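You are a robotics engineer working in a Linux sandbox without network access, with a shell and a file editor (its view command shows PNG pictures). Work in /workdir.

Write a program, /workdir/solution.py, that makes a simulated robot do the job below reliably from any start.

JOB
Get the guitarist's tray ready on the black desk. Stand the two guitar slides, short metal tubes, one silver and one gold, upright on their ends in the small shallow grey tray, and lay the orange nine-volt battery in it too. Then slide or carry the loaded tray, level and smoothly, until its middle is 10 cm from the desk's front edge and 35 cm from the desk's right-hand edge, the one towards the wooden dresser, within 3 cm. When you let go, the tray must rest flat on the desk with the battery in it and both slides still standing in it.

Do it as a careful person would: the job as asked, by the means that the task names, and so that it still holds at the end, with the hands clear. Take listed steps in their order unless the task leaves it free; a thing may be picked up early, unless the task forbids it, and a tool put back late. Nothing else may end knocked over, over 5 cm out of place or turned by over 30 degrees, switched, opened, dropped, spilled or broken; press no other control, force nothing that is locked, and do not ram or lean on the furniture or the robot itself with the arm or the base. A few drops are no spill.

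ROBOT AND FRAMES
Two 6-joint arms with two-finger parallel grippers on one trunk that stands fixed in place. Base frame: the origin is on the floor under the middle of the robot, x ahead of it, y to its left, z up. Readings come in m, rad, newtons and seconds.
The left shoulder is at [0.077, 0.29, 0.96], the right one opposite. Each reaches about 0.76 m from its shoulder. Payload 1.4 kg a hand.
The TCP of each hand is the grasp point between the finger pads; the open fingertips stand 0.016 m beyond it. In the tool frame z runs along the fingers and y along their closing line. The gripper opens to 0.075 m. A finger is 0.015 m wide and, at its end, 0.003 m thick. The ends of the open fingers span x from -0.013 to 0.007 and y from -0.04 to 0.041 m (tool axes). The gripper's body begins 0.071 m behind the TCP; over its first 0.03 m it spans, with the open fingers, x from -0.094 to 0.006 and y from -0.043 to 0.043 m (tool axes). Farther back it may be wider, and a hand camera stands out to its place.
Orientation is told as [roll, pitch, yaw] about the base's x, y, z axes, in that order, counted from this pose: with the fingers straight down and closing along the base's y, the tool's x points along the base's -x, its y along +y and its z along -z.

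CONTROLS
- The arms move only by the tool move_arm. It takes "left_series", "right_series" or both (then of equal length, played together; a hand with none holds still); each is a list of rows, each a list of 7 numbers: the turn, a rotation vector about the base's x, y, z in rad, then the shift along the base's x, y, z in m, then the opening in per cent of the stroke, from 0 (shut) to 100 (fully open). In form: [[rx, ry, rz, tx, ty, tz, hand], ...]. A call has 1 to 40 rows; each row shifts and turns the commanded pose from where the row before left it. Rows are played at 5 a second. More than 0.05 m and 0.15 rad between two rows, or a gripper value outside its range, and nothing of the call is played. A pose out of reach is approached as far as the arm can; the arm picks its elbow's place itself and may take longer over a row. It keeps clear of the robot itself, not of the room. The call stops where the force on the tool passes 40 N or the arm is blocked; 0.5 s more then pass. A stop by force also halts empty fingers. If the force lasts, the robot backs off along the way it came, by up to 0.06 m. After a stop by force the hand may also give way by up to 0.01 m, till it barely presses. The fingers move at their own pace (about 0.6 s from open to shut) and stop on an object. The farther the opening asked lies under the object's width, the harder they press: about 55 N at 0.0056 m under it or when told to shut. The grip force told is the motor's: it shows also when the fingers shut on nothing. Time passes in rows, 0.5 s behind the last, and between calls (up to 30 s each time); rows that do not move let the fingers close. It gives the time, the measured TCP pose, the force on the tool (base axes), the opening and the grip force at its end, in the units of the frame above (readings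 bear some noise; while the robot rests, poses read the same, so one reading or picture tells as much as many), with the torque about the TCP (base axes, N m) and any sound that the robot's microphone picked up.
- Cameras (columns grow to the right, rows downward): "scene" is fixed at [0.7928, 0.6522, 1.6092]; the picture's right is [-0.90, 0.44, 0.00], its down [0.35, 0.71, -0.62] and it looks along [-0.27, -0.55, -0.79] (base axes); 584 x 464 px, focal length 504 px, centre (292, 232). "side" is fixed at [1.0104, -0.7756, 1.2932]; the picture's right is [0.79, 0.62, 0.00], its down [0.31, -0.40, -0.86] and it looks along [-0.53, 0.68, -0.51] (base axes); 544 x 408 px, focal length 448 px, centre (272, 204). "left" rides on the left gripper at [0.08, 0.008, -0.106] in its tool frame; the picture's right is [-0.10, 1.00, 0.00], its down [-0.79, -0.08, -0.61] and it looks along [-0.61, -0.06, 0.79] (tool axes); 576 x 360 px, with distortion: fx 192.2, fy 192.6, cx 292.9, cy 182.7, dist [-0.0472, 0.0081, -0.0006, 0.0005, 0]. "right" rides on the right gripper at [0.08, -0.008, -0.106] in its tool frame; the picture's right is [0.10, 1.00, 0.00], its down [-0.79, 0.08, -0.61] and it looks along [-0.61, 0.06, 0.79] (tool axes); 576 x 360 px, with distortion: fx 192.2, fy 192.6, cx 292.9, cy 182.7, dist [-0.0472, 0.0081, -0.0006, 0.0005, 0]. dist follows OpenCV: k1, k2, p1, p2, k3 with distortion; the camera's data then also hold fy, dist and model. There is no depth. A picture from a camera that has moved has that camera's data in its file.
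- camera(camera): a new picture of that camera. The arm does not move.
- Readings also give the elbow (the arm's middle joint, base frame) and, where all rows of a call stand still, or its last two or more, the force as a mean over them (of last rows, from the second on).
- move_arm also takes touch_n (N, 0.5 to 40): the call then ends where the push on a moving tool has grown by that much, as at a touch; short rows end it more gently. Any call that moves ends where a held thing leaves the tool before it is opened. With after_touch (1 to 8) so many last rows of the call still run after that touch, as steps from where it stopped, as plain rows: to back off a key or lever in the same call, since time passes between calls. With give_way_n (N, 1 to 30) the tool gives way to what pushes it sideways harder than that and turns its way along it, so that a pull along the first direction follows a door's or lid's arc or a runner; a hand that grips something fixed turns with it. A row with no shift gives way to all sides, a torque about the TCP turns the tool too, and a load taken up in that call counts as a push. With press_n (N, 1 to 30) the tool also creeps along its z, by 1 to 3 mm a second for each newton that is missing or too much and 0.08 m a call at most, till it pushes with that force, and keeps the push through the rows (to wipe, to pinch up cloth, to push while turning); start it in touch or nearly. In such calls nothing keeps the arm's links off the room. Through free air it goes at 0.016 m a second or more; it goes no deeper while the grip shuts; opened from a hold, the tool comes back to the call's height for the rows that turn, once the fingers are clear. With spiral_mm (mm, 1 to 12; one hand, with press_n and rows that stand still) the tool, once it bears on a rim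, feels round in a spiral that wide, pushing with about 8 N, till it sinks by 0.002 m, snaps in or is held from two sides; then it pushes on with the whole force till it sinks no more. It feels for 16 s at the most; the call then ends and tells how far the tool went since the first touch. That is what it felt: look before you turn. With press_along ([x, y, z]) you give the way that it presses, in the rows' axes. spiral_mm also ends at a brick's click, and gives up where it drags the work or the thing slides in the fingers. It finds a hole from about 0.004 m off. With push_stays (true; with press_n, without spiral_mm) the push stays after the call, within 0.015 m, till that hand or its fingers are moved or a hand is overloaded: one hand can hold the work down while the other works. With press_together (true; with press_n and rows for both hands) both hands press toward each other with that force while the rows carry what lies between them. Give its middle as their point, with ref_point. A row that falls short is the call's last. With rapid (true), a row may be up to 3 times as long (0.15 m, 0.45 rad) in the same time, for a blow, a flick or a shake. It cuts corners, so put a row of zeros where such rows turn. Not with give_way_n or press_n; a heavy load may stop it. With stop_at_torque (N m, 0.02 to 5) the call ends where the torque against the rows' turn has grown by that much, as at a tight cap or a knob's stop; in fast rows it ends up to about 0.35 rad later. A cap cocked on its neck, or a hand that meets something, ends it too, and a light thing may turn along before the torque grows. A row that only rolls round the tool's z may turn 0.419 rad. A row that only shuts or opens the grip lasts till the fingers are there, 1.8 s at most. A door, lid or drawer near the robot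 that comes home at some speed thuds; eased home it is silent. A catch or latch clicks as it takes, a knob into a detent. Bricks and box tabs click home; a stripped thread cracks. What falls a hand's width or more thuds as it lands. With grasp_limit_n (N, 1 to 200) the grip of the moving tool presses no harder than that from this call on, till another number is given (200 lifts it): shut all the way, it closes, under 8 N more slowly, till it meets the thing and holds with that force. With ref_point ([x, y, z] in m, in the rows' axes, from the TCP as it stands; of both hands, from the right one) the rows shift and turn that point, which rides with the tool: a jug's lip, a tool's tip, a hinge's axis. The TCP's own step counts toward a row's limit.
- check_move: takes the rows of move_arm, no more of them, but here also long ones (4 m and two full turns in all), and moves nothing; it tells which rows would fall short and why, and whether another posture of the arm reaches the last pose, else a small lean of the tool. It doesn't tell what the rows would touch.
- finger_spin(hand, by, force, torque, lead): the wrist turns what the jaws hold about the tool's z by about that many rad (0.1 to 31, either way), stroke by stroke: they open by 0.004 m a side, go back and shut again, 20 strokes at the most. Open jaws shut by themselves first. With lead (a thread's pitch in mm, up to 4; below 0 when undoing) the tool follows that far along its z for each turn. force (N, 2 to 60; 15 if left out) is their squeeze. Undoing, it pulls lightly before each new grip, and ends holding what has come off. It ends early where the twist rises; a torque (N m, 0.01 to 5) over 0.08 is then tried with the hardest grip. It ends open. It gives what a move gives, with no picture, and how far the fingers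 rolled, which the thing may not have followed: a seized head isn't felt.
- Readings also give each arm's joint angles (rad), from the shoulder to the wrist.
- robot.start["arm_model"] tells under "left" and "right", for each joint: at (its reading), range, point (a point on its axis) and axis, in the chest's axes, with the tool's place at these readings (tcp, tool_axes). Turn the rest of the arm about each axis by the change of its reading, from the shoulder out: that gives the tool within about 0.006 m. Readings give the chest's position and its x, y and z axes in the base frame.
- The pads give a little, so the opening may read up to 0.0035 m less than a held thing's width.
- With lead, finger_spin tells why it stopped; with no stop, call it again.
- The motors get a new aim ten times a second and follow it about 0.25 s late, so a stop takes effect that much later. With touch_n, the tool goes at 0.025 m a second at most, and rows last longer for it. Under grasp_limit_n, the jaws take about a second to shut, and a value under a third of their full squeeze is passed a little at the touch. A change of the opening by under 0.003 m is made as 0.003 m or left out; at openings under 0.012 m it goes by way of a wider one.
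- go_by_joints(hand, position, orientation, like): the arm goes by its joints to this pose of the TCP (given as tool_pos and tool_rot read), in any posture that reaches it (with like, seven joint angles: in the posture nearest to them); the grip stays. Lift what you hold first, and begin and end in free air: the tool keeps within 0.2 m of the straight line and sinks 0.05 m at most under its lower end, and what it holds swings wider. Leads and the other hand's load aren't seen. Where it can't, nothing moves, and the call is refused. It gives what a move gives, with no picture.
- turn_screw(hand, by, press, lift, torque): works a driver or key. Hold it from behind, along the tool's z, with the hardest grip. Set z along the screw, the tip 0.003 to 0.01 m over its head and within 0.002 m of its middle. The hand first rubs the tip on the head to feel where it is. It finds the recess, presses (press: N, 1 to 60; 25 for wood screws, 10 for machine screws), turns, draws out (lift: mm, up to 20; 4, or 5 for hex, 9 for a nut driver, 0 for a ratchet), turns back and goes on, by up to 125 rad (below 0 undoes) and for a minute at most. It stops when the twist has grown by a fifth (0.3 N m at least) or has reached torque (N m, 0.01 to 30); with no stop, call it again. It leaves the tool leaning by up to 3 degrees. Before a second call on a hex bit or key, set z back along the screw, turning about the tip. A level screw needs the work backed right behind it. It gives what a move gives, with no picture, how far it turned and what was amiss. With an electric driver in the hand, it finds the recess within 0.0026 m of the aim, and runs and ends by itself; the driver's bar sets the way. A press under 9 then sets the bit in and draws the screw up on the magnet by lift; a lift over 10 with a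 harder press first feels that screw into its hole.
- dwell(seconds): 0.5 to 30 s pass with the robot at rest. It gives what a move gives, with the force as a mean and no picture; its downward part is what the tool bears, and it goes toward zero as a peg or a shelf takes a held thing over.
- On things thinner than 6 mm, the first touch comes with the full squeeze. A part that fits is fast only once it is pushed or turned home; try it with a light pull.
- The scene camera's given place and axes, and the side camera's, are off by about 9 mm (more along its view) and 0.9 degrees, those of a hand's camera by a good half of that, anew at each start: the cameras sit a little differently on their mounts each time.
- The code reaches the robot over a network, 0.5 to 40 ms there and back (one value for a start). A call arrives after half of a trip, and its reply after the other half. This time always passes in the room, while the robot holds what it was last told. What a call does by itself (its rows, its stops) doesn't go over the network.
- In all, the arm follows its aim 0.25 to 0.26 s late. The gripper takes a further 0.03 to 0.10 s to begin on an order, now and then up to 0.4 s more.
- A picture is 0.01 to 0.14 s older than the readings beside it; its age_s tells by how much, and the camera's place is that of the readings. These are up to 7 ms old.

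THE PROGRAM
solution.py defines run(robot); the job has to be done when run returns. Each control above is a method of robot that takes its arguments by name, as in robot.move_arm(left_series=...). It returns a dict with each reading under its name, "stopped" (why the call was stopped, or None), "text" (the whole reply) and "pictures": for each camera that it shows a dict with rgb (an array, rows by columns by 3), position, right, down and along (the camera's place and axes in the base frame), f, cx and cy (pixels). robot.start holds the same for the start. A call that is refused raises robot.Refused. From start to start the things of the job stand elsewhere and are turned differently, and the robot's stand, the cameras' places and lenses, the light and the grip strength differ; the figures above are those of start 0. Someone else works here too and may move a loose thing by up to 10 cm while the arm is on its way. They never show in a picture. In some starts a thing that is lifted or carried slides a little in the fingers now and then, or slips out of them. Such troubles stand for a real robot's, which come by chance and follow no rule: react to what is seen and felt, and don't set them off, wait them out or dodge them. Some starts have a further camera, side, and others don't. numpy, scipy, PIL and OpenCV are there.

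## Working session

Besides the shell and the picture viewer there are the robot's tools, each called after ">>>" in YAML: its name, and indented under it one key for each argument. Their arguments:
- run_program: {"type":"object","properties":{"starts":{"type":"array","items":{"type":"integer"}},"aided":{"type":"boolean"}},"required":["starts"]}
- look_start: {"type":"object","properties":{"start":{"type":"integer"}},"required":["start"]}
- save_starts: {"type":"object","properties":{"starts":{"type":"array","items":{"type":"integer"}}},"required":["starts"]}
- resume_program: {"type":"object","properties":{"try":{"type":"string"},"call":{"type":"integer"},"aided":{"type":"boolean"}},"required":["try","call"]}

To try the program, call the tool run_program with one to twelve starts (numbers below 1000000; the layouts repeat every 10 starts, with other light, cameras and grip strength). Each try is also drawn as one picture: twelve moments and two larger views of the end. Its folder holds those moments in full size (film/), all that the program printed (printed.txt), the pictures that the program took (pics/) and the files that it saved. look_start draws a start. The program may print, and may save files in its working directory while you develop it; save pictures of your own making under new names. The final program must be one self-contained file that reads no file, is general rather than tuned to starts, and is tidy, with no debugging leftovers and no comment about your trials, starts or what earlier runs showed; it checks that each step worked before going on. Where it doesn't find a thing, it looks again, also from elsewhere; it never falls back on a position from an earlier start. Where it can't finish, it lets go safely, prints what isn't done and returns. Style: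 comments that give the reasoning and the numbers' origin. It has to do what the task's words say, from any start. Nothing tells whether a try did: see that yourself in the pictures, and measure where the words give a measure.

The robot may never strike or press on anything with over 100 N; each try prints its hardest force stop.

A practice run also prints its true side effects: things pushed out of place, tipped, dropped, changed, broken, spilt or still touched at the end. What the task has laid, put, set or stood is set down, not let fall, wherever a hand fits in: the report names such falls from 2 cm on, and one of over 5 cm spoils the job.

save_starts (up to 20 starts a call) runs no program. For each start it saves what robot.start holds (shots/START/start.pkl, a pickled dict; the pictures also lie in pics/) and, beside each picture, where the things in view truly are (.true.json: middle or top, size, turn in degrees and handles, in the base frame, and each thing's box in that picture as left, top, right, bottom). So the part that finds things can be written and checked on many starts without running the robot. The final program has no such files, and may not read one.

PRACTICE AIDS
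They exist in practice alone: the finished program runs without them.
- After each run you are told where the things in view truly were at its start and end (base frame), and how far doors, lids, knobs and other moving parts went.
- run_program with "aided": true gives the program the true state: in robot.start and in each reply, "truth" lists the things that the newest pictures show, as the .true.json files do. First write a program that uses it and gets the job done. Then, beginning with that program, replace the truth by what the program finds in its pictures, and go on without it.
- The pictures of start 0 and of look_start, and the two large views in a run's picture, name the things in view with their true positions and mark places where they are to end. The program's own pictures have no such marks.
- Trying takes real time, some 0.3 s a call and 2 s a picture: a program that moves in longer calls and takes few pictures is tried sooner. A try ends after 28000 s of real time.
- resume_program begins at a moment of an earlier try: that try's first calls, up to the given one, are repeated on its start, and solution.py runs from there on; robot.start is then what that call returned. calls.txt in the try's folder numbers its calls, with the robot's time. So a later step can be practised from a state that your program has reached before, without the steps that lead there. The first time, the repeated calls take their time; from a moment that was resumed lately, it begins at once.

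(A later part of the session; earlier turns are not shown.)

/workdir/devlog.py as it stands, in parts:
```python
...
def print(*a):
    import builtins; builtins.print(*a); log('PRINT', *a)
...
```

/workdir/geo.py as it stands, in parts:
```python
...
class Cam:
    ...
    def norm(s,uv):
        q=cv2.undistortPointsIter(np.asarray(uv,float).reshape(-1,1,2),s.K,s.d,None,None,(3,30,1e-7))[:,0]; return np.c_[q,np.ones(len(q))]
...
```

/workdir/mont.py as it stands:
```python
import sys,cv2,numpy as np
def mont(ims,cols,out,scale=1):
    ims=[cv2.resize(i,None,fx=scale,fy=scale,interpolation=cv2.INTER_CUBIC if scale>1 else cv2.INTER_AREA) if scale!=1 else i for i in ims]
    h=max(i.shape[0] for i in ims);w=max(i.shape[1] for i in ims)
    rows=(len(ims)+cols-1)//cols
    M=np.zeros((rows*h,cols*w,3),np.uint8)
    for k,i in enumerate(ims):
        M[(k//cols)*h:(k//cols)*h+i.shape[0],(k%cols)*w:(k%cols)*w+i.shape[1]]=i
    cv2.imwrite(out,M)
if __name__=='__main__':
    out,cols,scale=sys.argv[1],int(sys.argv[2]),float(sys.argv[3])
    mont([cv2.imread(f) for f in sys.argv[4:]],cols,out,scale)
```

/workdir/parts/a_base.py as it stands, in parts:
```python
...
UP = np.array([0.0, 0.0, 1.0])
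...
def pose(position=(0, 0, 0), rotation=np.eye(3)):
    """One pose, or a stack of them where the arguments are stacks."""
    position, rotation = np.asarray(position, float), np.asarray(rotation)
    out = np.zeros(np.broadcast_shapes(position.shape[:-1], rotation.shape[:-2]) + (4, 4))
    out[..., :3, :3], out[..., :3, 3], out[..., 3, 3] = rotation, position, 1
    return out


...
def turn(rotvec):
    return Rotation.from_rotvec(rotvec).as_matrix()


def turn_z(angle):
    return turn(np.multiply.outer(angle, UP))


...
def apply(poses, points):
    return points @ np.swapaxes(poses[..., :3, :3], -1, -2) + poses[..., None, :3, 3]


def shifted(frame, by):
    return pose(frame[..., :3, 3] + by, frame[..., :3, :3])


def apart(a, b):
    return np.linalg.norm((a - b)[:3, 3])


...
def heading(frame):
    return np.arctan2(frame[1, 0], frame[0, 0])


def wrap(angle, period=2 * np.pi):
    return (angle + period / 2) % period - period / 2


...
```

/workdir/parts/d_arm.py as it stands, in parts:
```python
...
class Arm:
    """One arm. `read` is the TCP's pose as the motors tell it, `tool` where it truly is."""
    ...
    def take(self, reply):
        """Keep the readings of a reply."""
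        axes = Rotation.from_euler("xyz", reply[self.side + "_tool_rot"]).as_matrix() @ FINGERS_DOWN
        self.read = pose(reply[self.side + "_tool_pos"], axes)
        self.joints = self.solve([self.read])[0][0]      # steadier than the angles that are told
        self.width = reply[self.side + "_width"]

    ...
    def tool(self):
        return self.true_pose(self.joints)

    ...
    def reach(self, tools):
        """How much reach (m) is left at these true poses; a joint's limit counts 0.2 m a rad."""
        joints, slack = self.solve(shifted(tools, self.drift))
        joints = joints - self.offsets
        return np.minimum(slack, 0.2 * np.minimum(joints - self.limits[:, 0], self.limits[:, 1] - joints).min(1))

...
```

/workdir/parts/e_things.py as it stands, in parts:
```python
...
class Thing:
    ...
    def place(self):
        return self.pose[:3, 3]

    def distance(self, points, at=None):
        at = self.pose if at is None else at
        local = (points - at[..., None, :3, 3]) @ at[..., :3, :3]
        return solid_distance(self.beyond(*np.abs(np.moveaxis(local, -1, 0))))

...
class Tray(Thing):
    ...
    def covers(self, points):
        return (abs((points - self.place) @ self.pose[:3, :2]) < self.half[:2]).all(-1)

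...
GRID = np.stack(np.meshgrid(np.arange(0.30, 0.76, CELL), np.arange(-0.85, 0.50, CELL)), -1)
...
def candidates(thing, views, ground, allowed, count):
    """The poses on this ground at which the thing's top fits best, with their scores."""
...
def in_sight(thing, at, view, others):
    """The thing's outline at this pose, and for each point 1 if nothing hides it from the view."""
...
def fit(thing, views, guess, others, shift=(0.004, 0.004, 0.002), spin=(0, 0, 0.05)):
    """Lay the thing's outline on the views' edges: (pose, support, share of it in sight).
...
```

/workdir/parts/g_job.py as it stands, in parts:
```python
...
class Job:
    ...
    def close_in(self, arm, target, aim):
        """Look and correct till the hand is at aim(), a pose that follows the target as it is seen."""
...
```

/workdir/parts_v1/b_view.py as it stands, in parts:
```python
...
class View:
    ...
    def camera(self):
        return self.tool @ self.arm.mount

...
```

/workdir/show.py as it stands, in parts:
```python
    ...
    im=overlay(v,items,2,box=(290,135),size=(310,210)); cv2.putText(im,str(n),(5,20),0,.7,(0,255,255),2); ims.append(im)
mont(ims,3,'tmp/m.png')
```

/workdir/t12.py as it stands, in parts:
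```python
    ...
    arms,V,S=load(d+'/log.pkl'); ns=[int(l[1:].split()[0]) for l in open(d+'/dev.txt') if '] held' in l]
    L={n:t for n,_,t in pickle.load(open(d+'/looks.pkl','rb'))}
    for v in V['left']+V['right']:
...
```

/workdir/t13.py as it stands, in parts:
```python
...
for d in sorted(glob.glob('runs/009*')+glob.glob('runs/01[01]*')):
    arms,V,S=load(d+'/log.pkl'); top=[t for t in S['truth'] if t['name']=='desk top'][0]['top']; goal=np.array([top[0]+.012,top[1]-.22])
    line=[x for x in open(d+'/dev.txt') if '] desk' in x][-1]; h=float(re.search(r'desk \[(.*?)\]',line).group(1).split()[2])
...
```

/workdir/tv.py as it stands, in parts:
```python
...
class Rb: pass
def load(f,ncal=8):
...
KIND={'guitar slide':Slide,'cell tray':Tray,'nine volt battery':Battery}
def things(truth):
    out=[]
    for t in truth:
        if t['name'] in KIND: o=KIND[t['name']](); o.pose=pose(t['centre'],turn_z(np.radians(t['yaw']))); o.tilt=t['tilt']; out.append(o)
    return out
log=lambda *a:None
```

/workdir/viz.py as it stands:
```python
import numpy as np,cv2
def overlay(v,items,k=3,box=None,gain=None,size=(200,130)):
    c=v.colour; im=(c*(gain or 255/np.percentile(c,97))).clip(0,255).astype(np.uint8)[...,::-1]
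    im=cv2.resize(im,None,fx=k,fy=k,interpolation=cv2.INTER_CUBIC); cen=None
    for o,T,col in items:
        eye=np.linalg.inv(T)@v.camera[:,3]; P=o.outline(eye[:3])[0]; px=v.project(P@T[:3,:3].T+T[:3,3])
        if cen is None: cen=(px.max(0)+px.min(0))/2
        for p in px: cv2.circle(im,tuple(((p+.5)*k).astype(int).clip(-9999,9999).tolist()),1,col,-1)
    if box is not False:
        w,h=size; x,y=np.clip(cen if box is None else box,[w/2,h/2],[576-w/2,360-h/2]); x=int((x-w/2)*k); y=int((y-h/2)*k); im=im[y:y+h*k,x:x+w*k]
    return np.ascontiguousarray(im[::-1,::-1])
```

View /workdir/runs/012_start106/film.png

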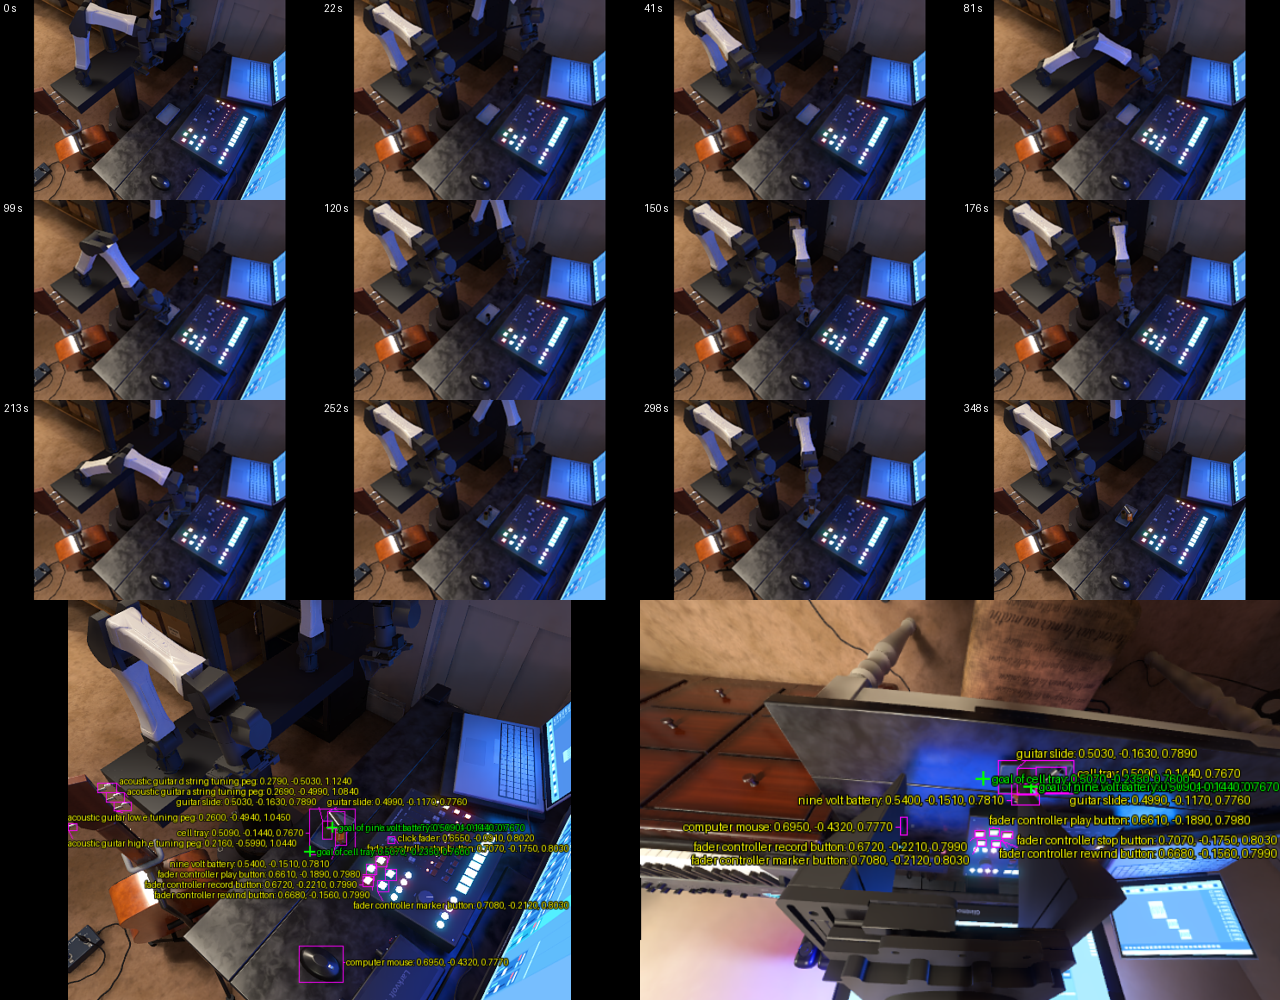

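```bash
cd /workdir && grep -E '^\[(86|83|69) ' runs/012_start106/dev.txt | cut -c1-130; echo; grep -E '^\[(12[0-6]) ' runs/012_start101/dev.txt | cut -c1-130;  echo; grep -E '^\[(4[0-6]|11[0-5]) ' runs/012_start107/dev.txt | cut -c1-130
cat > show2.py <<'E'
# python3 show2.py RUN:n RUN:n ... full frames
from tv import *
from viz import overlay
from mont import mont
ims=[]; K={'slide':Slide,'tray':Tray,'battery':Battery}
for a in sys.argv[1:]:
    r,n=a.split(':'); n=int(n); d=glob.glob(f'runs/{r}*')[0]; arms,V,S=load(d+'/log.pkl'); L={n:t for n,_,t in pickle.load(open(d+'/looks.pkl','rb'))}
    v={v.n:v for h in V for v in V[h]}[n]; items=[(K[k](),p,(0,0,255) if lost else (0,255,0)) for k,p,lost in L.get(n,[])]
    im=overlay(v,items,2,box=(290,130),size=(400,250)); cv2.putText(im,a,(5,20),0,.7,(0,255,255),2); ims.append(im)
mont(ims,2,'tmp/m.png')
E
python3 show2.py 012_start106:86 012_start101:123 012_start107:42 012_start107:113
```

```text
[69 108s] see tray(509 -132 762|90) err(-2 -1 -5) tilt 0 0.92 0.89
[69 108s] see slide(527 -167 786|42) err(-5 -5 -3) tilt 0 0.85 1.00
[69 108s] transfer slide direct 4.5 pick 7.4 put 7.0 right
[83 127s] held 1.61 0.45 [-2.8  0.8  1.3] 0.0
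[83 127s] see slide(504 160 806|-18) err(1 1 -2) tilt 1
[86 134s] held 1.18 0.46 [ 0.5 -0.1 -0.3] 0.0
[86 134s] see slide(498 -55 807|-26) err(1 -1 -3) tilt 0
[86 134s] see tray(512 -129 764|92) err(1 2 -3) tilt 0 0.91 0.73
[86 134s] see slide(531 -164 788|44) err(-1 -2 -1) tilt 0 0.60 0.93
[86 134s] find slide(595 -277 783|0) err(63 -115 -6) tilt 0 True 0.88 1
[86 134s] PRINT the slide has moved
[86 134s] put 4.9 [-33.  -6.]

[121 190s] held 1.34 0.39 [ 0.6 -0.7 -0.6] 0.0
[121 190s] see battery(515 -49 791|-30) err(-1 -6 -4) tilt 0
[121 190s] see tray(515 -137 764|90) err(-3 1 -3) tilt 0 0.70 0.66
[121 190s] find tray(515 -137 764|90) err(-3 1 -3) tilt 0 False 0.85 1
[121 190s] see slide(526 -177 788|41) err(-7 -1 -1) tilt 0 0.42 0.57
[121 190s] find slide(526 -177 788|41) err(-7 -1 -1) tilt 0 False 0.80 1
[121 190s] see slide(499 -160 786|-42) err(-3 1 -3) tilt 0 0.42 0.90
[121 190s] find slide(499 -160 786|-42) err(-3 1 -3) tilt 0 False 0.80 1
[123 193s] held 1.42 0.39 [ 0.2 -0.1  0.1] 0.0
[123 193s] see battery(516 -82 790|-35) err(-1 -7 -4) tilt 0
[123 193s] see tray(515 -137 764|90) err(-3 1 -3) tilt 0 0.43 0.77
[123 193s] find tray(515 -137 764|90) err(-3 1 -3) tilt 0 False 0.72 1
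[123 193s] see slide?(526 -177 788|41) err(-7 -1 -1) tilt 0 0.36 0.64
[123 193s] find slide?(526 -177 788|41) err(-7 -1 -1) tilt 0 False 0.80 1
[123 193s] see slide?(499 -160 786|-42) err(-3 1 -3) tilt 0 0.42 1.00
[123 193s] find slide?(499 -160 786|-42) err(-3 1 -3) tilt 0 False 0.80 1
[123 193s] PRINT the tray is no longer where it was
[124 193s] held 1.41 0.39 [ 0.1 -0.1 -0.1] 0.0
[124 193s] see battery(516 -82 790|-35) err(-1 -7 -4) tilt 0
[124 193s] see tray?(515 -137 764|90) err(-3 1 -3) tilt 0 0.40 0.77
[124 193s] find tray?(515 -137 764|90) err(-3 1 -3) tilt 0 False 0.72 1
[124 193s] see slide?(526 -177 788|41) err(-7 -1 -1) tilt 0 0.36 0.64
[124 193s] find slide?(526 -177 788|41) err(-7 -1 -1) tilt 0 False 0.80 1
[124 193s] see slide?(499 -160 786|-42) err(-3 1 -3) tilt 0 0.43 1.00
[124 193s] find slide?(499 -160 786|-42) err(-3 1 -3) tilt 0 False 0.80 1
[124 193s] put 8.0 [21. -0.]
[126 197s] held 1.37 0.39 [-0.5  0.2  0.2] 0.0
[126 197s] see battery(511 -50 787|-33) err(1 -4 -3) tilt 1
[126 197s] see tray?(515 -137 764|90) err(-3 1 -3) tilt 0 0.49 0.76
[126 197s] find tray?(515 -137 764|90) err(-3 1 -3) tilt 0 False 0.72 1
[126 197s] see slide?(526 -177 788|41) err(-7 -1 -1) tilt 0 0.44 1.00
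[126 197s] find slide?(526 -177 788|41) err(-7 -1 -1) tilt 0 False 0.80 1
[126 197s] see slide?(499 -160 786|-42) err(-3 1 -3) tilt 0 0.50 1.00
[126 197s] find slide?(499 -160 786|-42) err(-3 1 -3) tilt 0 False 0.80 1

[40 75s] grip slide(501 -1 783|36) err(-1 2 -2) tilt 0 width 24.2
[40 75s] put 7.7 [-39. -12.]
[42 77s] held 1.46 0.47 [0.4 0.3 5.4] 0.0
[42 77s] see slide(500 -1 811|36) err(-0 2 0) tilt 1
[42 77s] see tray(501 -183 765|90) err(1 1 -2) tilt 0 1.14 0.35
[42 77s] see slide(496 80 784|0) err(1 5 -1) tilt 0 1.35 0.83
[42 77s] PRINT the slide has slid in the fingers
[42 77s] put 6.7 [-36.  -6.]
[44 80s] held 1.29 0.47 [-0.4 -0.5  0.4] 0.0
[44 80s] see slide(502 -104 809|45) err(1 -1 -0) tilt 0
[44 80s] see tray(502 -183 764|90) err(2 1 -3) tilt 0 1.03 0.74
[46 82s] held 0.95 0.46 [-0.2  0.2  0.1] 0.0
[46 82s] see slide(504 -135 809|47) err(0 -1 -0) tilt 0
[46 82s] see tray(502 -182 764|90) err(2 2 -3) tilt 0 1.04 0.77
[110 166s] held 1.54 0.34 [ 1.  -0.8  1.5] 0.0
[110 166s] see battery(439 308 792|112) err(3 -3 -2) tilt 0
[113 178s] held 1.44 0.34 [ 0.3 -2.1 -0.4] 0.0
[113 178s] see battery(494 -92 789|146) err(-0 -6 -2) tilt 1
[113 178s] see tray(494 -185 765|89) err(-6 -1 -2) tilt 0 0.82 0.63
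[113 178s] see slide(495 -222 787|53) err(-15 -4 -2) tilt 0 0.89 0.44
[113 178s] see slide(486 -208 787|-31) err(-4 -4 -2) tilt 0 0.87 0.83
[113 178s] PRINT the slide has moved
[113 178s] put 8.0 [21. -0.]
[115 180s] held 1.47 0.34 [ 0.3 -0.2 -0.1] 0.0
[115 180s] see battery(493 -125 790|142) err(-1 -6 -2) tilt 1
[115 180s] see tray(494 -190 764|88) err(-6 -6 -3) tilt 0 0.83 0.68
[115 180s] see slide(487 -211 787|-31) err(-3 -7 -2) tilt 0 0.92 0.73
```

View /workdir/tmp/m.png

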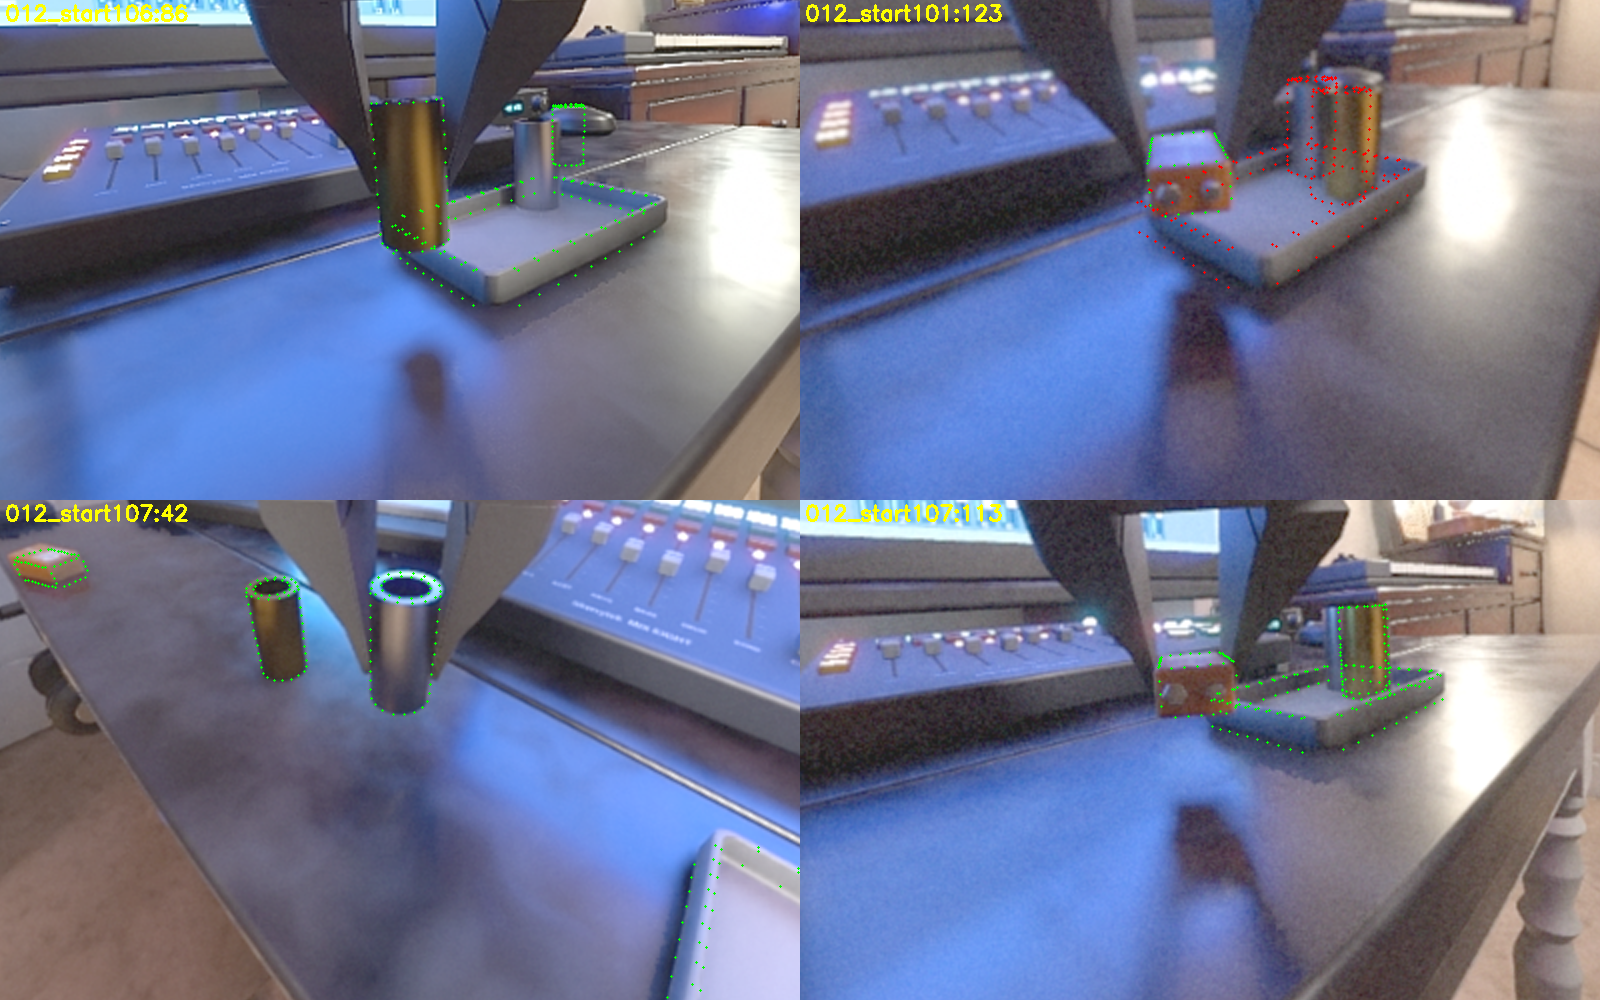

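```bash
cd /workdir && cat > tr.py <<'E'
# python3 tr.py RUN a b : per-call trace
from tv import *
d=glob.glob(f'runs/{sys.argv[1]}*')[0]; S,log_=pickle.load(open(d+'/log.pkl','rb')); rb=Rb(); rb.start=S
arms={h:Arm(rb,h) for h in('left','right')}
for h,(m,o) in pickle.load(open(d+'/cal.pkl','rb')).items(): arms[h].mount,arms[h].offsets=m,o
cmd={h:arms[h].read for h in arms}
for n,(name,k,r) in enumerate(log_,1):
    if name!='move_arm': continue
    h='left' if 'left_series' in k else 'right'; a=arms[h]; a.take(r)
    for row in k[h+'_series']: cmd[h]=pose(cmd[h][:3,3]+row[3:6],turn(row[:3])@cmd[h][:3,:3])
    if r['stopped']: cmd[h]=a.read
    if int(sys.argv[2])<=n<=int(sys.argv[3]):
        t=a.tool; T=[x for x in r.get('truth') or [] if x['name'] in KIND]; x=min(T,key=lambda x:np.linalg.norm(x['centre']-t[:3,3])) if T else None
        print(n,h[0],len(k[h+'_series']),'tool',(1e3*t[:3,3]).round(),'y%.0f l%.0f'%(np.degrees(wrap(heading(t)+np.pi)),np.degrees(np.arccos(-t[2,2]))),'cmd-read',(1e3*(cmd[h]-a.read)[:3,3]).round(),'reach %.0f'%(1e3*a.reach(t[None])[0]),'F',np.round(r[h+'_force']),x and (x['name'][-5:],(1e3*np.array(x['centre'])).round().tolist(),x['tilt']),*( [np.round(a.joints,2).tolist()] if len(sys.argv)>4 else []))
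E
python3 tr.py 012_start106 47 64 | sed 's/  */ /g'; python3 tr.py 012_start106 180 205 j| sed 's/  */ /g'; python3 - <<'E'
import pickle
S,l=pickle.load(open('/workdir/runs/012_start106/log.pkl','rb')); print(l[197][2]['text'][:600]); print(S['arm_model']['left']['range'])
E
```

```text
47 r 1 tool [520. 81. 790.] y42 l38 cmd-read [-0. -2. -7.] reach 45 F [-4. -3. 2.] ('slide', [521.0, 82.0, 785.0], 1)
48 r 5 tool [519. 79. 812.] y42 l37 cmd-read [ 6. 3. 17.] reach 41 F [ 0. 2. -2.] ('slide', [519.0, 80.0, 806.0], 1)
49 r 2 tool [520. 80. 815.] y42 l38 cmd-read [ 5. 3. 16.] reach 42 F [ 3. 2. -2.] ('slide', [520.0, 81.0, 809.0], 1)
51 r 18 tool [517. -55. 813.] y42 l37 cmd-read [ 4. 0. 10.] reach 111 F [ 4. 3. -2.] ('slide', [517.0, -54.0, 809.0], 1)
53 r 6 tool [518. -91. 817.] y42 l38 cmd-read [4. 1. 9.] reach 126 F [ 0. 1. -1.] ('slide', [518.0, -90.0, 813.0], 1)
55 r 12 tool [ 516. -173. 814.] y42 l38 cmd-read [ 5. -0. 9.] reach 150 F [-1. 1. -2.] ('slide', [516.0, -171.0, 811.0], 1)
57 r 7 tool [ 521. -169. 809.] y41 l44 cmd-read [ 3. -1. 3.] reach 167 F [ 2. 1. -0.] ('slide', [522.0, -168.0, 806.0], 6)
58 r 2 tool [ 522. -171. 809.] y41 l44 cmd-read [ 5. -0. 2.] reach 167 F [-2. 1. 1.] ('slide', [522.0, -169.0, 806.0], 6)
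59 r 2 tool [ 523. -170. 810.] y42 l45 cmd-read [ 5. -1. 1.] reach 167 F [-1. 1. 1.] ('slide', [524.0, -168.0, 808.0], 7)
61 r 5 tool [ 521. -172. 793.] y42 l46 cmd-read [-1. -1. -4.] reach 177 F [-1. 0. 2.] ('slide', [522.0, -170.0, 791.0], 8)
62 r 2 tool [ 522. -171. 793.] y42 l47 cmd-read [2. 0. 4.] reach 178 F [ 2. 0. -1.] ('slide', [523.0, -169.0, 791.0], 8)
63 r 3 tool [ 525. -170. 793.] y42 l47 cmd-read [-3. -1. -7.] reach 177 F [-2. -0. 2.] ('slide', [526.0, -168.0, 791.0], 9)
64 r 4 tool [ 525. -170. 793.] y42 l47 cmd-read [ -6. -3. -11.] reach 177 F [0. 1. 2.] ('slide', [526.0, -168.0, 791.0], 9)
180 l 1 tool [442. 265. 778.] y-54 l38 cmd-read [ 1. 0. -1.] reach 182 F [ 2. 0. -0.] ('ttery', [443.0, 262.0, 769.0], 0) [-0.07, 0.49, 2.15, 0.1, 0.99, -0.9]
181 l 5 tool [441. 265. 809.] y-54 l38 cmd-read [6. 1. 7.] reach 187 F [ 1. -1. -3.] ('ttery', [442.0, 262.0, 799.0], 0) [-0.07, 0.41, 2.12, 0.22, 0.99, -0.9]
183 l 6 tool [442. 266. 846.] y-54 l38 cmd-read [5. 0. 8.] reach 192 F [ 2. -1. -3.] ('ttery', [442.0, 262.0, 835.0], 0) [-0.07, 0.32, 2.07, 0.36, 0.99, -0.9]
185 l 40 tool [499. -66. 844.] y-52 l38 cmd-read [ 2. -3. -3.] reach 64 F [-6. 6. -0.] ('ttery', [498.0, -67.0, 834.0], 0) [0.66, 0.84, 1.26, 0.4, 1.39, -0.19]
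186 l 6 tool [500. -81. 844.] y-52 l38 cmd-read [ 3. -2. -3.] reach 54 F [-5. 5. -0.] ('ttery', [500.0, -82.0, 833.0], 0) [0.68, 0.89, 1.17, 0.43, 1.4, -0.17]
188 l 6 tool [ 507. -116. 845.] y-52 l38 cmd-read [ 2. -2. -4.] reach 28 F [-7. 6. -1.] ('ttery', [506.0, -117.0, 834.0], 0) [0.72, 1.03, 0.91, 0.55, 1.43, -0.14]
190 l 6 tool [ 516. -124. 832.] y-52 l41 cmd-read [ -9. 9. -35.] reach 32 F [ 0. -0. 7.] ('ttery', [517.0, -127.0, 823.0], 3) [0.72, 1.04, 0.96, 0.42, 1.43, -0.13]
191 l 5 tool [ 518. -125. 832.] y-52 l42 cmd-read [-16. 15. -48.] reach 32 F [-1. 0. 8.] ('ttery', [518.0, -128.0, 823.0], 4) [0.72, 1.05, 0.96, 0.41, 1.43, -0.13]
192 l 5 tool [ 517. -126. 831.] y-52 l42 cmd-read [-20. 21. -56.] reach 33 F [ 0. -0. 9.] ('ttery', [518.0, -128.0, 823.0], 4) [0.72, 1.05, 0.96, 0.4, 1.43, -0.14]
193 l 5 tool [ 519. -125. 831.] y-53 l42 cmd-read [-23. 23. -60.] reach 33 F [-1. 1. 9.] ('ttery', [518.0, -128.0, 823.0], 3) [0.72, 1.04, 0.97, 0.39, 1.43, -0.14]
195 l 6 tool [ 520. -124. 830.] y-53 l42 cmd-read [-19. 23. -59.] reach 32 F [-3. 1. 10.] ('ttery', [519.0, -129.0, 823.0], 3) [0.71, 1.05, 0.96, 0.41, 1.42, -0.14]
196 l 6 tool [ 520. -124. 830.] y-52 l42 cmd-read [-20. 29. -66.] reach 32 F [-3. -1. 12.] ('ttery', [519.0, -129.0, 823.0], 2) [0.71, 1.05, 0.96, 0.4, 1.41, -0.14]
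197 l 6 tool [ 521. -124. 829.] y-52 l42 cmd-read [-22. 33. -70.] reach 33 F [-4. 2. 10.] ('ttery', [520.0, -129.0, 822.0], 0) [0.71, 1.05, 0.96, 0.39, 1.41, -0.14]
198 l 6 tool [ 522. -124. 829.] y-53 l42 cmd-read [-21. 34. -70.] reach 32 F [-2. 0. 11.] ('ttery', [520.0, -129.0, 822.0], 0) [0.71, 1.05, 0.96, 0.39, 1.41, -0.15]
200 l 6 tool [ 531. -119. 829.] y-52 l42 cmd-read [-22. 27. -64.] reach 30 F [-7. 4. 10.] ('ttery', [529.0, -124.0, 823.0], 0) [0.7, 1.07, 0.93, 0.4, 1.42, -0.14]
201 l 6 tool [ 529. -122. 829.] y-52 l43 cmd-read [-29. 29. -72.] reach 30 F [-4. 4. 10.] ('ttery', [530.0, -124.0, 823.0], 1) [0.7, 1.07, 0.94, 0.39, 1.43, -0.14]
202 l 6 tool [ 529. -122. 828.] y-52 l43 cmd-read [-32. 30. -77.] reach 32 F [-4. 5. 11.] ('ttery', [530.0, -125.0, 823.0], 1) [0.71, 1.06, 0.95, 0.38, 1.43, -0.14]
203 l 6 tool [ 529. -123. 829.] y-52 l43 cmd-read [-32. 26. -74.] reach 32 F [-4. 3. 10.] ('ttery', [530.0, -125.0, 823.0], 1) [0.71, 1.06, 0.95, 0.37, 1.43, -0.14]
205 l 6 tool [ 530. -128. 829.] y-52 l43 cmd-read [-27. 16. -60.] reach 28 F [1. 1. 9.] ('ttery', [532.0, -129.0, 823.0], 1) [0.71, 1.08, 0.91, 0.4, 1.43, -0.13]
clock: 283.2
left_tool_pos: [0.5202, -0.123, 0.8325]
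left_tool_rot: [-0.028, -0.749, -0.908]
left_force: [-1.9, 0.4, 11.4]
left_moment: [0.09, 0.14, 0.03]
left_width: 0.0251
left_grip_force: 29.5
left_joint angles: [0.71, 1.054, 0.0, 0.962, 0.389, 1.41, -0.145]
left_elbow: [0.249, 0.137, 1.0901]
right_tool_pos: [0.3388, -0.2806, 0.9708]
right_tool_rot: [-0.004, -0.197, 0.009]
right_force: [1.6, -0.1, 0.5]
right_moment: [-0.02, -0.02, 0.03]
right_width: 0.075
right_grip_force: 0.1
right_joint angles: [0.07, 0.012, 0.0, 1.833, 1.098, 1.587, 0.058]
right_elbow: [0.083, -0.298, 1.2241]
left joints
[[-2.58309, 3.01942], [-1.53589, 2.05949], [0.0, 0.0], [0.03491, 3.05433], [-1.53589, 1.53589], [0.03491, 3.10669], [-2.05949, 2.05949]]
```

```bash
cd /workdir && cat > t15.py <<'E'
# relative error tray - load at looks while carrying, and placement error
import pickle,glob,re,numpy as np
np.set_printoptions(suppress=True,linewidth=200,precision=1)
from tv import *
rows=[]
for d in sorted(glob.glob('runs/01[012]*')):
    S,lg=pickle.load(open(d+'/log.pkl','rb')); L=open(d+'/dev.txt').read().split('\n'); spot=None
    for i,l in enumerate(L):
        m=re.match(r'\[(\d+) .*?\] put \S+ \[(.*)\]',l)
        if m: spot=np.array(m.group(2).split(),float)
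        m=re.match(r'\[(\d+) .*?\] lowered',l)
        if m and spot is not None:
            n=int(m.group(1)); name,k,r=lg[n]; h='left' if 'left_series' in k else 'right'; T=things(r['truth']); tr=[t for t in T if t.name=='tray']
            if not tr: continue
            tr=tr[0]; tr.pose=tr.pose@pose(rotation=turn_z(np.pi*(tr.pose[1,0]<0)))
            o=min([t for t in T if t is not tr],key=lambda t:np.linalg.norm(t.place-r[h+'_tool_pos'])); loc=1e3*apply(np.linalg.inv(tr.pose),o.place[None])[0,:2]
            R=Rotation.from_euler('xyz',r[h+'_tool_rot']).as_matrix(); rows.append((np.degrees(np.arccos(R[2,2])),o.name[0],h[0],d[5:],loc-spot)); spot=None
for nm in 'sb':
  for lo,hi in((0,30),(30,40),(40,45),(45,60)):
    R=[r for r in rows if lo<=r[0]<hi and r[1]==nm]
    if R: E=np.array([r[4] for r in R]); print(nm,lo,hi,len(R),'mean',E.mean(0),'sd',E.std(0),'worst',[(r[3],r[2],r[4].round().tolist()) for r in sorted(R,key=lambda r:-np.linalg.norm(r[4]))[:3]])
E
python3 t15.py; cat viz.py; cat t12.py | head -40
```

```text
s 0 30 13 mean [ 0.1 -0.9] sd [0.9 1.3] worst [('012_start107', 'r', [2.0, -3.0]), ('011_start17', 'r', [1.0, -2.0]), ('012_start102', 'r', [1.0, -2.0])]
s 30 40 16 mean [ 0.3 -2.6] sd [1.4 2.1] worst [('011_start17', 'r', [0.0, -7.0]), ('012_start107', 'r', [-2.0, -5.0]), ('011_start18', 'r', [0.0, -5.0])]
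s 40 45 8 mean [-0.1 -3.4] sd [3.7 2.3] worst [('012_start100', 'r', [7.0, -8.0]), ('011_start19', 'l', [-4.0, -5.0]), ('010_start0', 'r', [4.0, -4.0])]
s 45 60 11 mean [19.4 -0.5] sd [91.2  6.1] worst [('012_start109', 'l', [303.0, -8.0]), ('012_start108', 'l', [-43.0, 11.0]), ('011_start18', 'l', [-42.0, 10.0])]
b 0 30 3 mean [-0.3  1. ] sd [0.5 0.8] worst [('010_start14', 'l', [-0.0, 2.0]), ('012_start104', 'l', [-0.0, 1.0]), ('012_start103', 'l', [-1.0, 0.0])]
b 30 40 5 mean [-3. -3.] sd [3.3 3.8] worst [('011_start16', 'l', [-9.0, -9.0]), ('011_start19', 'l', [-3.0, -4.0]), ('012_start105', 'l', [-2.0, -4.0])]
b 40 45 9 mean [44.7  1.3] sd [131.3   9.2] worst [('012_start101', 'l', [416.0, 27.0]), ('011_start17', 'l', [-4.0, -4.0]), ('012_start100', 'l', [-1.0, -4.0])]
b 45 60 3 mean [-1.3 -2.7] sd [2.5 4.5] worst [('012_start109', 'r', [2.0, -9.0]), ('012_start102', 'l', [-4.0, 0.0]), ('012_start107', 'l', [-2.0, 1.0])]
import numpy as np,cv2
def overlay(v,items,k=3,box=None,gain=None,size=(200,130)):
    c=v.colour; im=(c*(gain or 255/np.percentile(c,97))).clip(0,255).astype(np.uint8)[...,::-1]
    im=cv2.resize(im,None,fx=k,fy=k,interpolation=cv2.INTER_CUBIC); cen=None
    for o,T,col in items:
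        eye=np.linalg.inv(T)@v.camera[:,3]; P=o.outline(eye[:3])[0]; px=v.project(P@T[:3,:3].T+T[:3,3])
        if cen is None: cen=(px.max(0)+px.min(0))/2
        for p in px: cv2.circle(im,tuple(((p+.5)*k).astype(int).clip(-9999,9999).tolist()),1,col,-1)
    if box is not False:
        w,h=size; x,y=np.clip(cen if box is None else box,[w/2,h/2],[576-w/2,360-h/2]); x=int((x-w/2)*k); y=int((y-h/2)*k); im=im[y:y+h*k,x:x+w*k]
    return np.ascontiguousarray(im[::-1,::-1])
# held fits: false slips and detection of simulated slips
from tv import *
import re
rows=[]; rng=np.random.default_rng(0)
for d in sorted(glob.glob('runs/009_start*'))+glob.glob('runs/008_start[08]'):
    arms,V,S=load(d+'/log.pkl'); ns=[int(l[1:].split()[0]) for l in open(d+'/dev.txt') if '] held' in l]
    L={n:t for n,_,t in pickle.load(open(d+'/looks.pkl','rb'))}
    for v in V['left']+V['right']:
        if v.n not in ns: continue
        T=things(v.truth); t=min([t for t in T if not isinstance(t,Tray) and t.place[2]-t.half[2]>0.766],key=lambda t:np.linalg.norm(t.place-v.tool[:3,3]))
        est=min([p for k,p,_ in L[v.n] if k==t.name],key=lambda p:np.linalg.norm(p[:3,3]-t.place))
        if d.endswith('5'): est=shifted(est,-0.013*UP)
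        O=[o for o in T if o is not t]
        for o in O: o.pose=shifted(o.pose,-0.003*UP)
        for slip in (0,0.006,0.012,0.02):
            g=shifted(est,slip*UP)
            near,s0,sh=fit(t,[v],g,O,(0.001,)*3,(0,0,0.01))
            far,s1,sh1=max((fit(t,[v],shifted(g,-dz*UP),O,(0.0015,0.001,0.003),(0,0,0.01)) for dz in (0.006,0.012,0.018)),key=lambda f:f[1])
            tilt=np.degrees(np.linalg.norm(rotvec_between(far,est)))
            rows.append((isinstance(t,Slide),slip,s0,s1,sh,sh1,1e3*np.linalg.norm((far-est)[:3,3]),tilt,int(d[-1]),v.n))
R=np.array(rows); np.save('tmp/t12.npy',R); np.set_printoptions(precision=2)
for k in(1,0):
  for slip in (0,0.006,0.012,0.02):
    m=R[(R[:,0]==k)&(R[:,1]==slip)&(R[:,4]>0.25)]; P=lambda x:np.percentile(x,[0,10,50,90,100])
    print(k,slip,len(m),'gain',P(m[:,3]-m[:,2]),'s1',P(m[:,3])[:3],'err',P(m[:,6])[2:],'tilt',P(m[:,7])[2:])
```

```bash
cd /workdir && cat > t16.py <<'E'
# cache of looks with a load and the tray in view, with truth
from tv import *
import re
out=[]
for d in sorted(glob.glob('runs/01[012]*')):
    arms,V,S=load(d+'/log.pkl'); txt=open(d+'/dev.txt').read(); ns={int(n) for n in re.findall(r'^\[(\d+) .*?\] held',txt,re.M)}
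    LL=pickle.load(open(d+'/looks.pkl','rb')); L={n:t for n,_,t in LL}; prev={b[0]:a[2] for a,b in zip(LL,LL[1:])}
    last={int(n) for n in re.findall(r'^\[(\d+) .*?\] close_in.*\n.*\] lower ',txt,re.M)}
    for v in V['left']+V['right']:
        if v.n not in ns: continue
        T=things(v.truth); tr=[t for t in T if t.name=='tray']
        if not tr or apart(tr[0].pose,v.tool)>.15: continue
        tr=tr[0]; ld=min([t for t in T if t is not tr],key=lambda t:np.linalg.norm(t.place-v.tool[:3,3]))
        est=min([p for k,p,_ in L[v.n] if k==ld.name],key=lambda p:np.linalg.norm(p[:3,3]-ld.place)); et=L[v.n][0][1]
        rel=1e3*((et-est)[:3,3]-(tr.place-ld.place)); loc=rel@turn_z(heading(v.tool)+np.pi)
        out.append((d[5:],v.n,v.n in last,np.degrees(np.arccos(-v.tool[2,2])),ld.name[0],v.arm.side[0],rel,loc,np.degrees(wrap(heading(et)-heading(tr.pose),np.pi))))
pickle.dump(out,open('tmp/t16.pkl','wb'))
for last in(0,1):
 for lo,hi in((0,30),(30,40),(40,45),(45,60)):
    R=[r for r in out if lo<=r[3]<hi and r[2]==last]; E=np.array([r[7] for r in R])
    print(last,lo,hi,len(R),'along/left/up mean',E.mean(0),'sd',E.std(0),'yaw sd %.1f'%np.std([r[8] for r in R]),'worst',[(r[0],r[1],r[7].round().tolist()) for r in sorted(R,key=lambda r:-np.linalg.norm(r[6]))[:3]])
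E
python3 t16.py; grep -E 'put|lower|transfer' runs/012_start108/dev.txt
```

```text
0 0 30 59 along/left/up mean [ 0.4  0.8 -0.4] sd [1.4 0.8 1.2] yaw sd 0.7 worst [('012_start107', 44, [3.0, 1.0, -3.0]), ('012_start107', 46, [3.0, 1.0, -3.0]), ('012_start106', 154, [-2.0, 3.0, 2.0])]
0 30 40 84 along/left/up mean [-0.1 -0.1 -0.7] sd [2.8 1.9 1.2] yaw sd 0.9 worst [('012_start101', 124, [-6.0, 6.0, 1.0]), ('012_start101', 123, [-6.0, 6.0, 1.0]), ('012_start101', 121, [-5.0, 5.0, 1.0])]
0 40 45 87 along/left/up mean [ 0.6 -0.8 -1.4] sd [3.2 1.5 1.9] yaw sd 0.9 worst [('012_start109', 77, [-5.0, -2.0, -13.0]), ('011_start19', 78, [7.0, -3.0, -4.0]), ('011_start10', 160, [-9.0, 0.0, 1.0])]
0 45 60 30 along/left/up mean [ 1.5  0.1 -1.8] sd [3.  1.4 1.4] yaw sd 1.1 worst [('012_start100', 98, [8.0, -1.0, -3.0]), ('012_start107', 113, [-8.0, 1.0, -0.0]), ('012_start108', 113, [7.0, -0.0, -1.0])]
1 0 30 19 along/left/up mean [ 0.8  1.  -0.2] sd [1.4 0.4 1.4] yaw sd 0.7 worst [('012_start107', 90, [4.0, 1.0, -3.0]), ('011_start17', 92, [2.0, 1.0, -3.0]), ('012_start107', 51, [3.0, 1.0, -1.0])]
1 30 40 21 along/left/up mean [ 0.5  0.5 -0.7] sd [2.1 1.1 1.1] yaw sd 0.5 worst [('011_start16', 116, [8.0, 0.0, -4.0]), ('011_start19', 140, [3.0, 1.0, -1.0]), ('012_start102', 94, [2.0, 2.0, -1.0])]
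1 40 45 19 along/left/up mean [ 1.4 -0.1 -1.1] sd [2.3 1.3 1.1] yaw sd 0.7 worst [('012_start109', 193, [8.0, -1.0, -1.0]), ('012_start100', 62, [5.0, 2.0, -4.0]), ('011_start19', 85, [3.0, 0.0, -2.0])]
1 45 60 7 along/left/up mean [ 0.7  0.5 -0.7] sd [2.2 1.2 0.9] yaw sd 0.6 worst [('012_start108', 118, [3.0, 1.0, -1.0]), ('012_start100', 103, [3.0, 2.0, -1.0]), ('012_start101', 96, [-3.0, -1.0, -1.0])]
[34 44s] transfer slide direct 6.0 pick 6.5 put 7.3 right
[40 74s] put 7.7 [-39. -12.]
[53 89s] lower [-0.7 -0.5 -0.2]
[55 92s] lowered [-0.4  1.   0. ]
[60 97s] transfer slide direct 4.6 pick 7.4 put 5.9 right
[72 113s] put 6.9 [-21.  15.]
[86 134s] lower [-1.1 -1.4 -0.5]
[88 137s] lowered [-1.3  0.5 -0.3]
[93 142s] transfer battery direct 4.2 pick 7.4 put 6.4 right
[106 160s] put 7.5 [24. -0.]
[120 181s] lower [-0.2 -0.3  0.4]
[122 183s] lowered [-0.2  0.6  0.2]
```

```bash
cd /workdir && cat > t17.py <<'E'
# support at the true place, at an empty place and best false find, by elevation
from tv import *
import re
rng=np.random.default_rng(int(sys.argv[1])); rows=[]
for d in sorted(glob.glob('runs/01[012]*'))[int(sys.argv[1])::2]:
    if d.endswith('106'): lim=86
    else: lim=999
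    arms,V,S=load(d+'/log.pkl'); txt=open(d+'/dev.txt').read(); held={int(n) for n in re.findall(r'^\[(\d+) .*?\] held',txt,re.M)}
    top=[t for t in S['truth'] if t['name']=='desk top'][0]['top']; desk=pose([top[0]-.088,top[1]-.57,.76])
    for v in V['left']+V['right']:
        if v.n>lim or rng.random()>.6: continue
        T=things(v.truth or []); tray=[t for t in T if t.name=='tray']
        # shift the truth into this view's frame by the best-seen thing
        for t in T: t.pose=shifted(t.pose,-.003*UP)
        ld=min([t for t in T if t.name!='tray'],key=lambda t:apart(t.pose,v.tool)) if v.n in held else None
        F={}
        for t in sorted(T,key=lambda t:apart(t.pose,v.camera)):
            O=[o for o in T if o is not t]; sh=in_sight(t,t.pose,v,O)[1].mean()
            if sh<.35 or apart(t.pose,v.camera)>.3: continue
            at,s,_=fit(t,[v],t.pose,O); F[t]=(s,sh,1e3*apart(at,t.pose))
            if s>.6: t.pose=at
        for t,(s,sh,mv) in F.items():
            if t is ld or t.name=='tray' or sh<.5: continue
            O=[o for o in T if o is not t]; e=v.camera[:3,3]-t.place-t.half[2]*UP; el=np.degrees(np.arcsin(e[2]/np.linalg.norm(e)))
            inside=bool(tray) and tray[0].covers(t.place); ground=t.place[2]-t.half[2]-.004*inside
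            pts=np.dstack([GRID,np.full(GRID.shape[:2],ground+.01)]); x,y,_=np.moveaxis(apply(np.linalg.inv(desk),pts),-1,0); al=(x>0)&(x<.2)&(y>0)&(np.linalg.norm(GRID-t.place[:2],axis=2)<.13)
            for o in T:
                if o.name!='tray': al&=o.distance(pts)>.009
            best=(0,0)
            for g,_ in candidates(t,[v],ground,al,5):
                at,s2,sh2=fit(t,[v],g,T); e=v.camera[:3,3]-at[:3,3]-t.half[2]*UP
                if sh2>.55: best=max(best,(s2,np.degrees(np.arcsin(e[2]/np.linalg.norm(e)))))
            rows.append((t.name[0],inside,el,s,sh,mv,best[0],best[1],d[5:],v.n,apart(t.pose,v.camera)))
pickle.dump(rows,open(f'tmp/t17_{sys.argv[1]}.pkl','wb'))
E
(OMP_NUM_THREADS=1 timeout 570 python3 t17.py 0 & OMP_NUM_THREADS=1 timeout 570 python3 t17.py 1; wait); cat > t17b.py <<'E'
import pickle,numpy as np
np.set_printoptions(precision=2,suppress=True)
R=pickle.load(open('tmp/t17_0.pkl','rb'))+pickle.load(open('tmp/t17_1.pkl','rb'))
for nm in 'sb':
  for ins in(0,1):
    for lo,hi in((-20,8),(8,16),(16,25),(25,90)):
        M=[r for r in R if r[0]==nm and r[1]==ins and lo<=r[2]<hi]
        if M: print(nm,ins,lo,hi,len(M),'true',np.percentile([r[3] for r in M],[0,2,10,50]),'moved',np.percentile([r[5] for r in M],[50,90,100]).round())
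  for lo,hi in((-20,8),(8,16),(16,25),(25,90)):
        M=[r for r in R if r[0]==nm and lo<=r[7]<hi and r[6]>0]
        if M: print(nm,'false',lo,hi,len(M),np.percentile([r[6] for r in M],[50,90,98,100]))
E
python3 t17b.py
```

```text
s 0 -20 8 26 true [0.83 0.83 0.85 1.04] moved [3. 5. 5.]
s 0 8 16 17 true [0.78 0.78 0.81 0.93] moved [3. 4. 6.]
s 0 16 25 58 true [0.77 0.83 0.95 1.18] moved [3. 4. 6.]
s 0 25 90 168 true [0.95 0.97 1.08 1.24] moved [2. 3. 5.]
s 1 -20 8 33 true [0.35 0.36 0.46 0.7 ] moved [ 5.  7. 12.]
s 1 8 16 22 true [0.38 0.41 0.47 0.78] moved [3. 6. 6.]
s 1 16 25 31 true [0.   0.37 0.68 0.97] moved [3. 6. 7.]
s 1 25 90 140 true [0.73 0.79 0.91 1.14] moved [3. 4. 7.]
s false -20 8 63 [0.57 0.69 0.81 0.98]
s false 8 16 29 [0.48 0.65 0.71 0.72]
s false 16 25 60 [0.45 0.56 0.6  0.65]
s false 25 90 343 [0.44 0.54 0.61 0.65]
b 0 -20 8 4 true [0.79 0.82 0.93 1.3 ] moved [3. 4. 4.]
b 0 8 16 33 true [0.86 0.89 0.94 1.13] moved [5. 8. 9.]
b 0 16 25 41 true [0.92 0.98 1.08 1.2 ] moved [5. 7. 8.]
b 0 25 90 93 true [0.86 0.89 1.05 1.23] moved [3. 5. 8.]
b 1 -20 8 2 true [1.04 1.04 1.04 1.04] moved [2. 3. 3.]
b 1 8 16 3 true [1.15 1.15 1.15 1.19] moved [6. 7. 7.]
b 1 16 25 8 true [1.12 1.12 1.12 1.17] moved [4. 5. 7.]
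b 1 25 90 59 true [0.96 1.04 1.07 1.17] moved [3. 5. 6.]
b false -20 8 9 [0.95 1.12 1.19 1.2 ]
b false 8 16 27 [0.63 0.84 0.87 0.88]
b false 16 25 49 [0.66 0.8  0.99 1.09]
b false 25 90 158 [0.58 0.76 0.93 0.98]
```

```bash
cd /workdir && cat > t18.py <<'E'
from tv import *
from viz import overlay
from mont import mont
R=pickle.load(open('tmp/t17_0.pkl','rb'))+pickle.load(open('tmp/t17_1.pkl','rb'))
R=sorted([r for r in R if r[0]=='b' and r[7]>12],key=lambda r:-r[6])[:12]; ims=[]
for r in R:
    arms,V,S=load(f'runs/{r[8]}/log.pkl'); v=[v for h in V for v in V[h] if v.n==r[9]][0]; T=things(v.truth)
    top=[t for t in S['truth'] if t['name']=='desk top'][0]['top']; desk=pose([top[0]-.088,top[1]-.57,.76])
    for t in T:
        t.pose=shifted(t.pose,-.003*UP); at,s,sh=fit(t,[v],t.pose,[o for o in T if o is not t])
        if s>.6 and sh>.35: t.pose=at
    t=[t for t in T if t.name=='battery'][0]; ground=t.place[2]-t.half[2]-.004*r[1]
    pts=np.dstack([GRID,np.full(GRID.shape[:2],ground+.01)]); x,y,_=np.moveaxis(apply(np.linalg.inv(desk),pts),-1,0); al=(x>0)&(x<.2)&(y>0)&(np.linalg.norm(GRID-t.place[:2],axis=2)<.13)
    for o in T:
        if o.name!='tray': al&=o.distance(pts)>.009
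    at,s,sh=max((f for f in (fit(t,[v],g,T) for g,_ in candidates(t,[v],ground,al,5)) if f[2]>.55),key=lambda f:f[1])
    im=overlay(v,[(t,at,(0,0,255)),(t,t.pose,(0,255,0))],2,size=(200,130)); cv2.putText(im,'%s:%d %.2f %.2f'%(r[8][-3:],r[9],s,sh),(5,20),0,.6,(0,255,255),2); ims.append(im)
mont(ims,4,'tmp/m.png')
E
python3 t18.py
```

```text
(no output)
```

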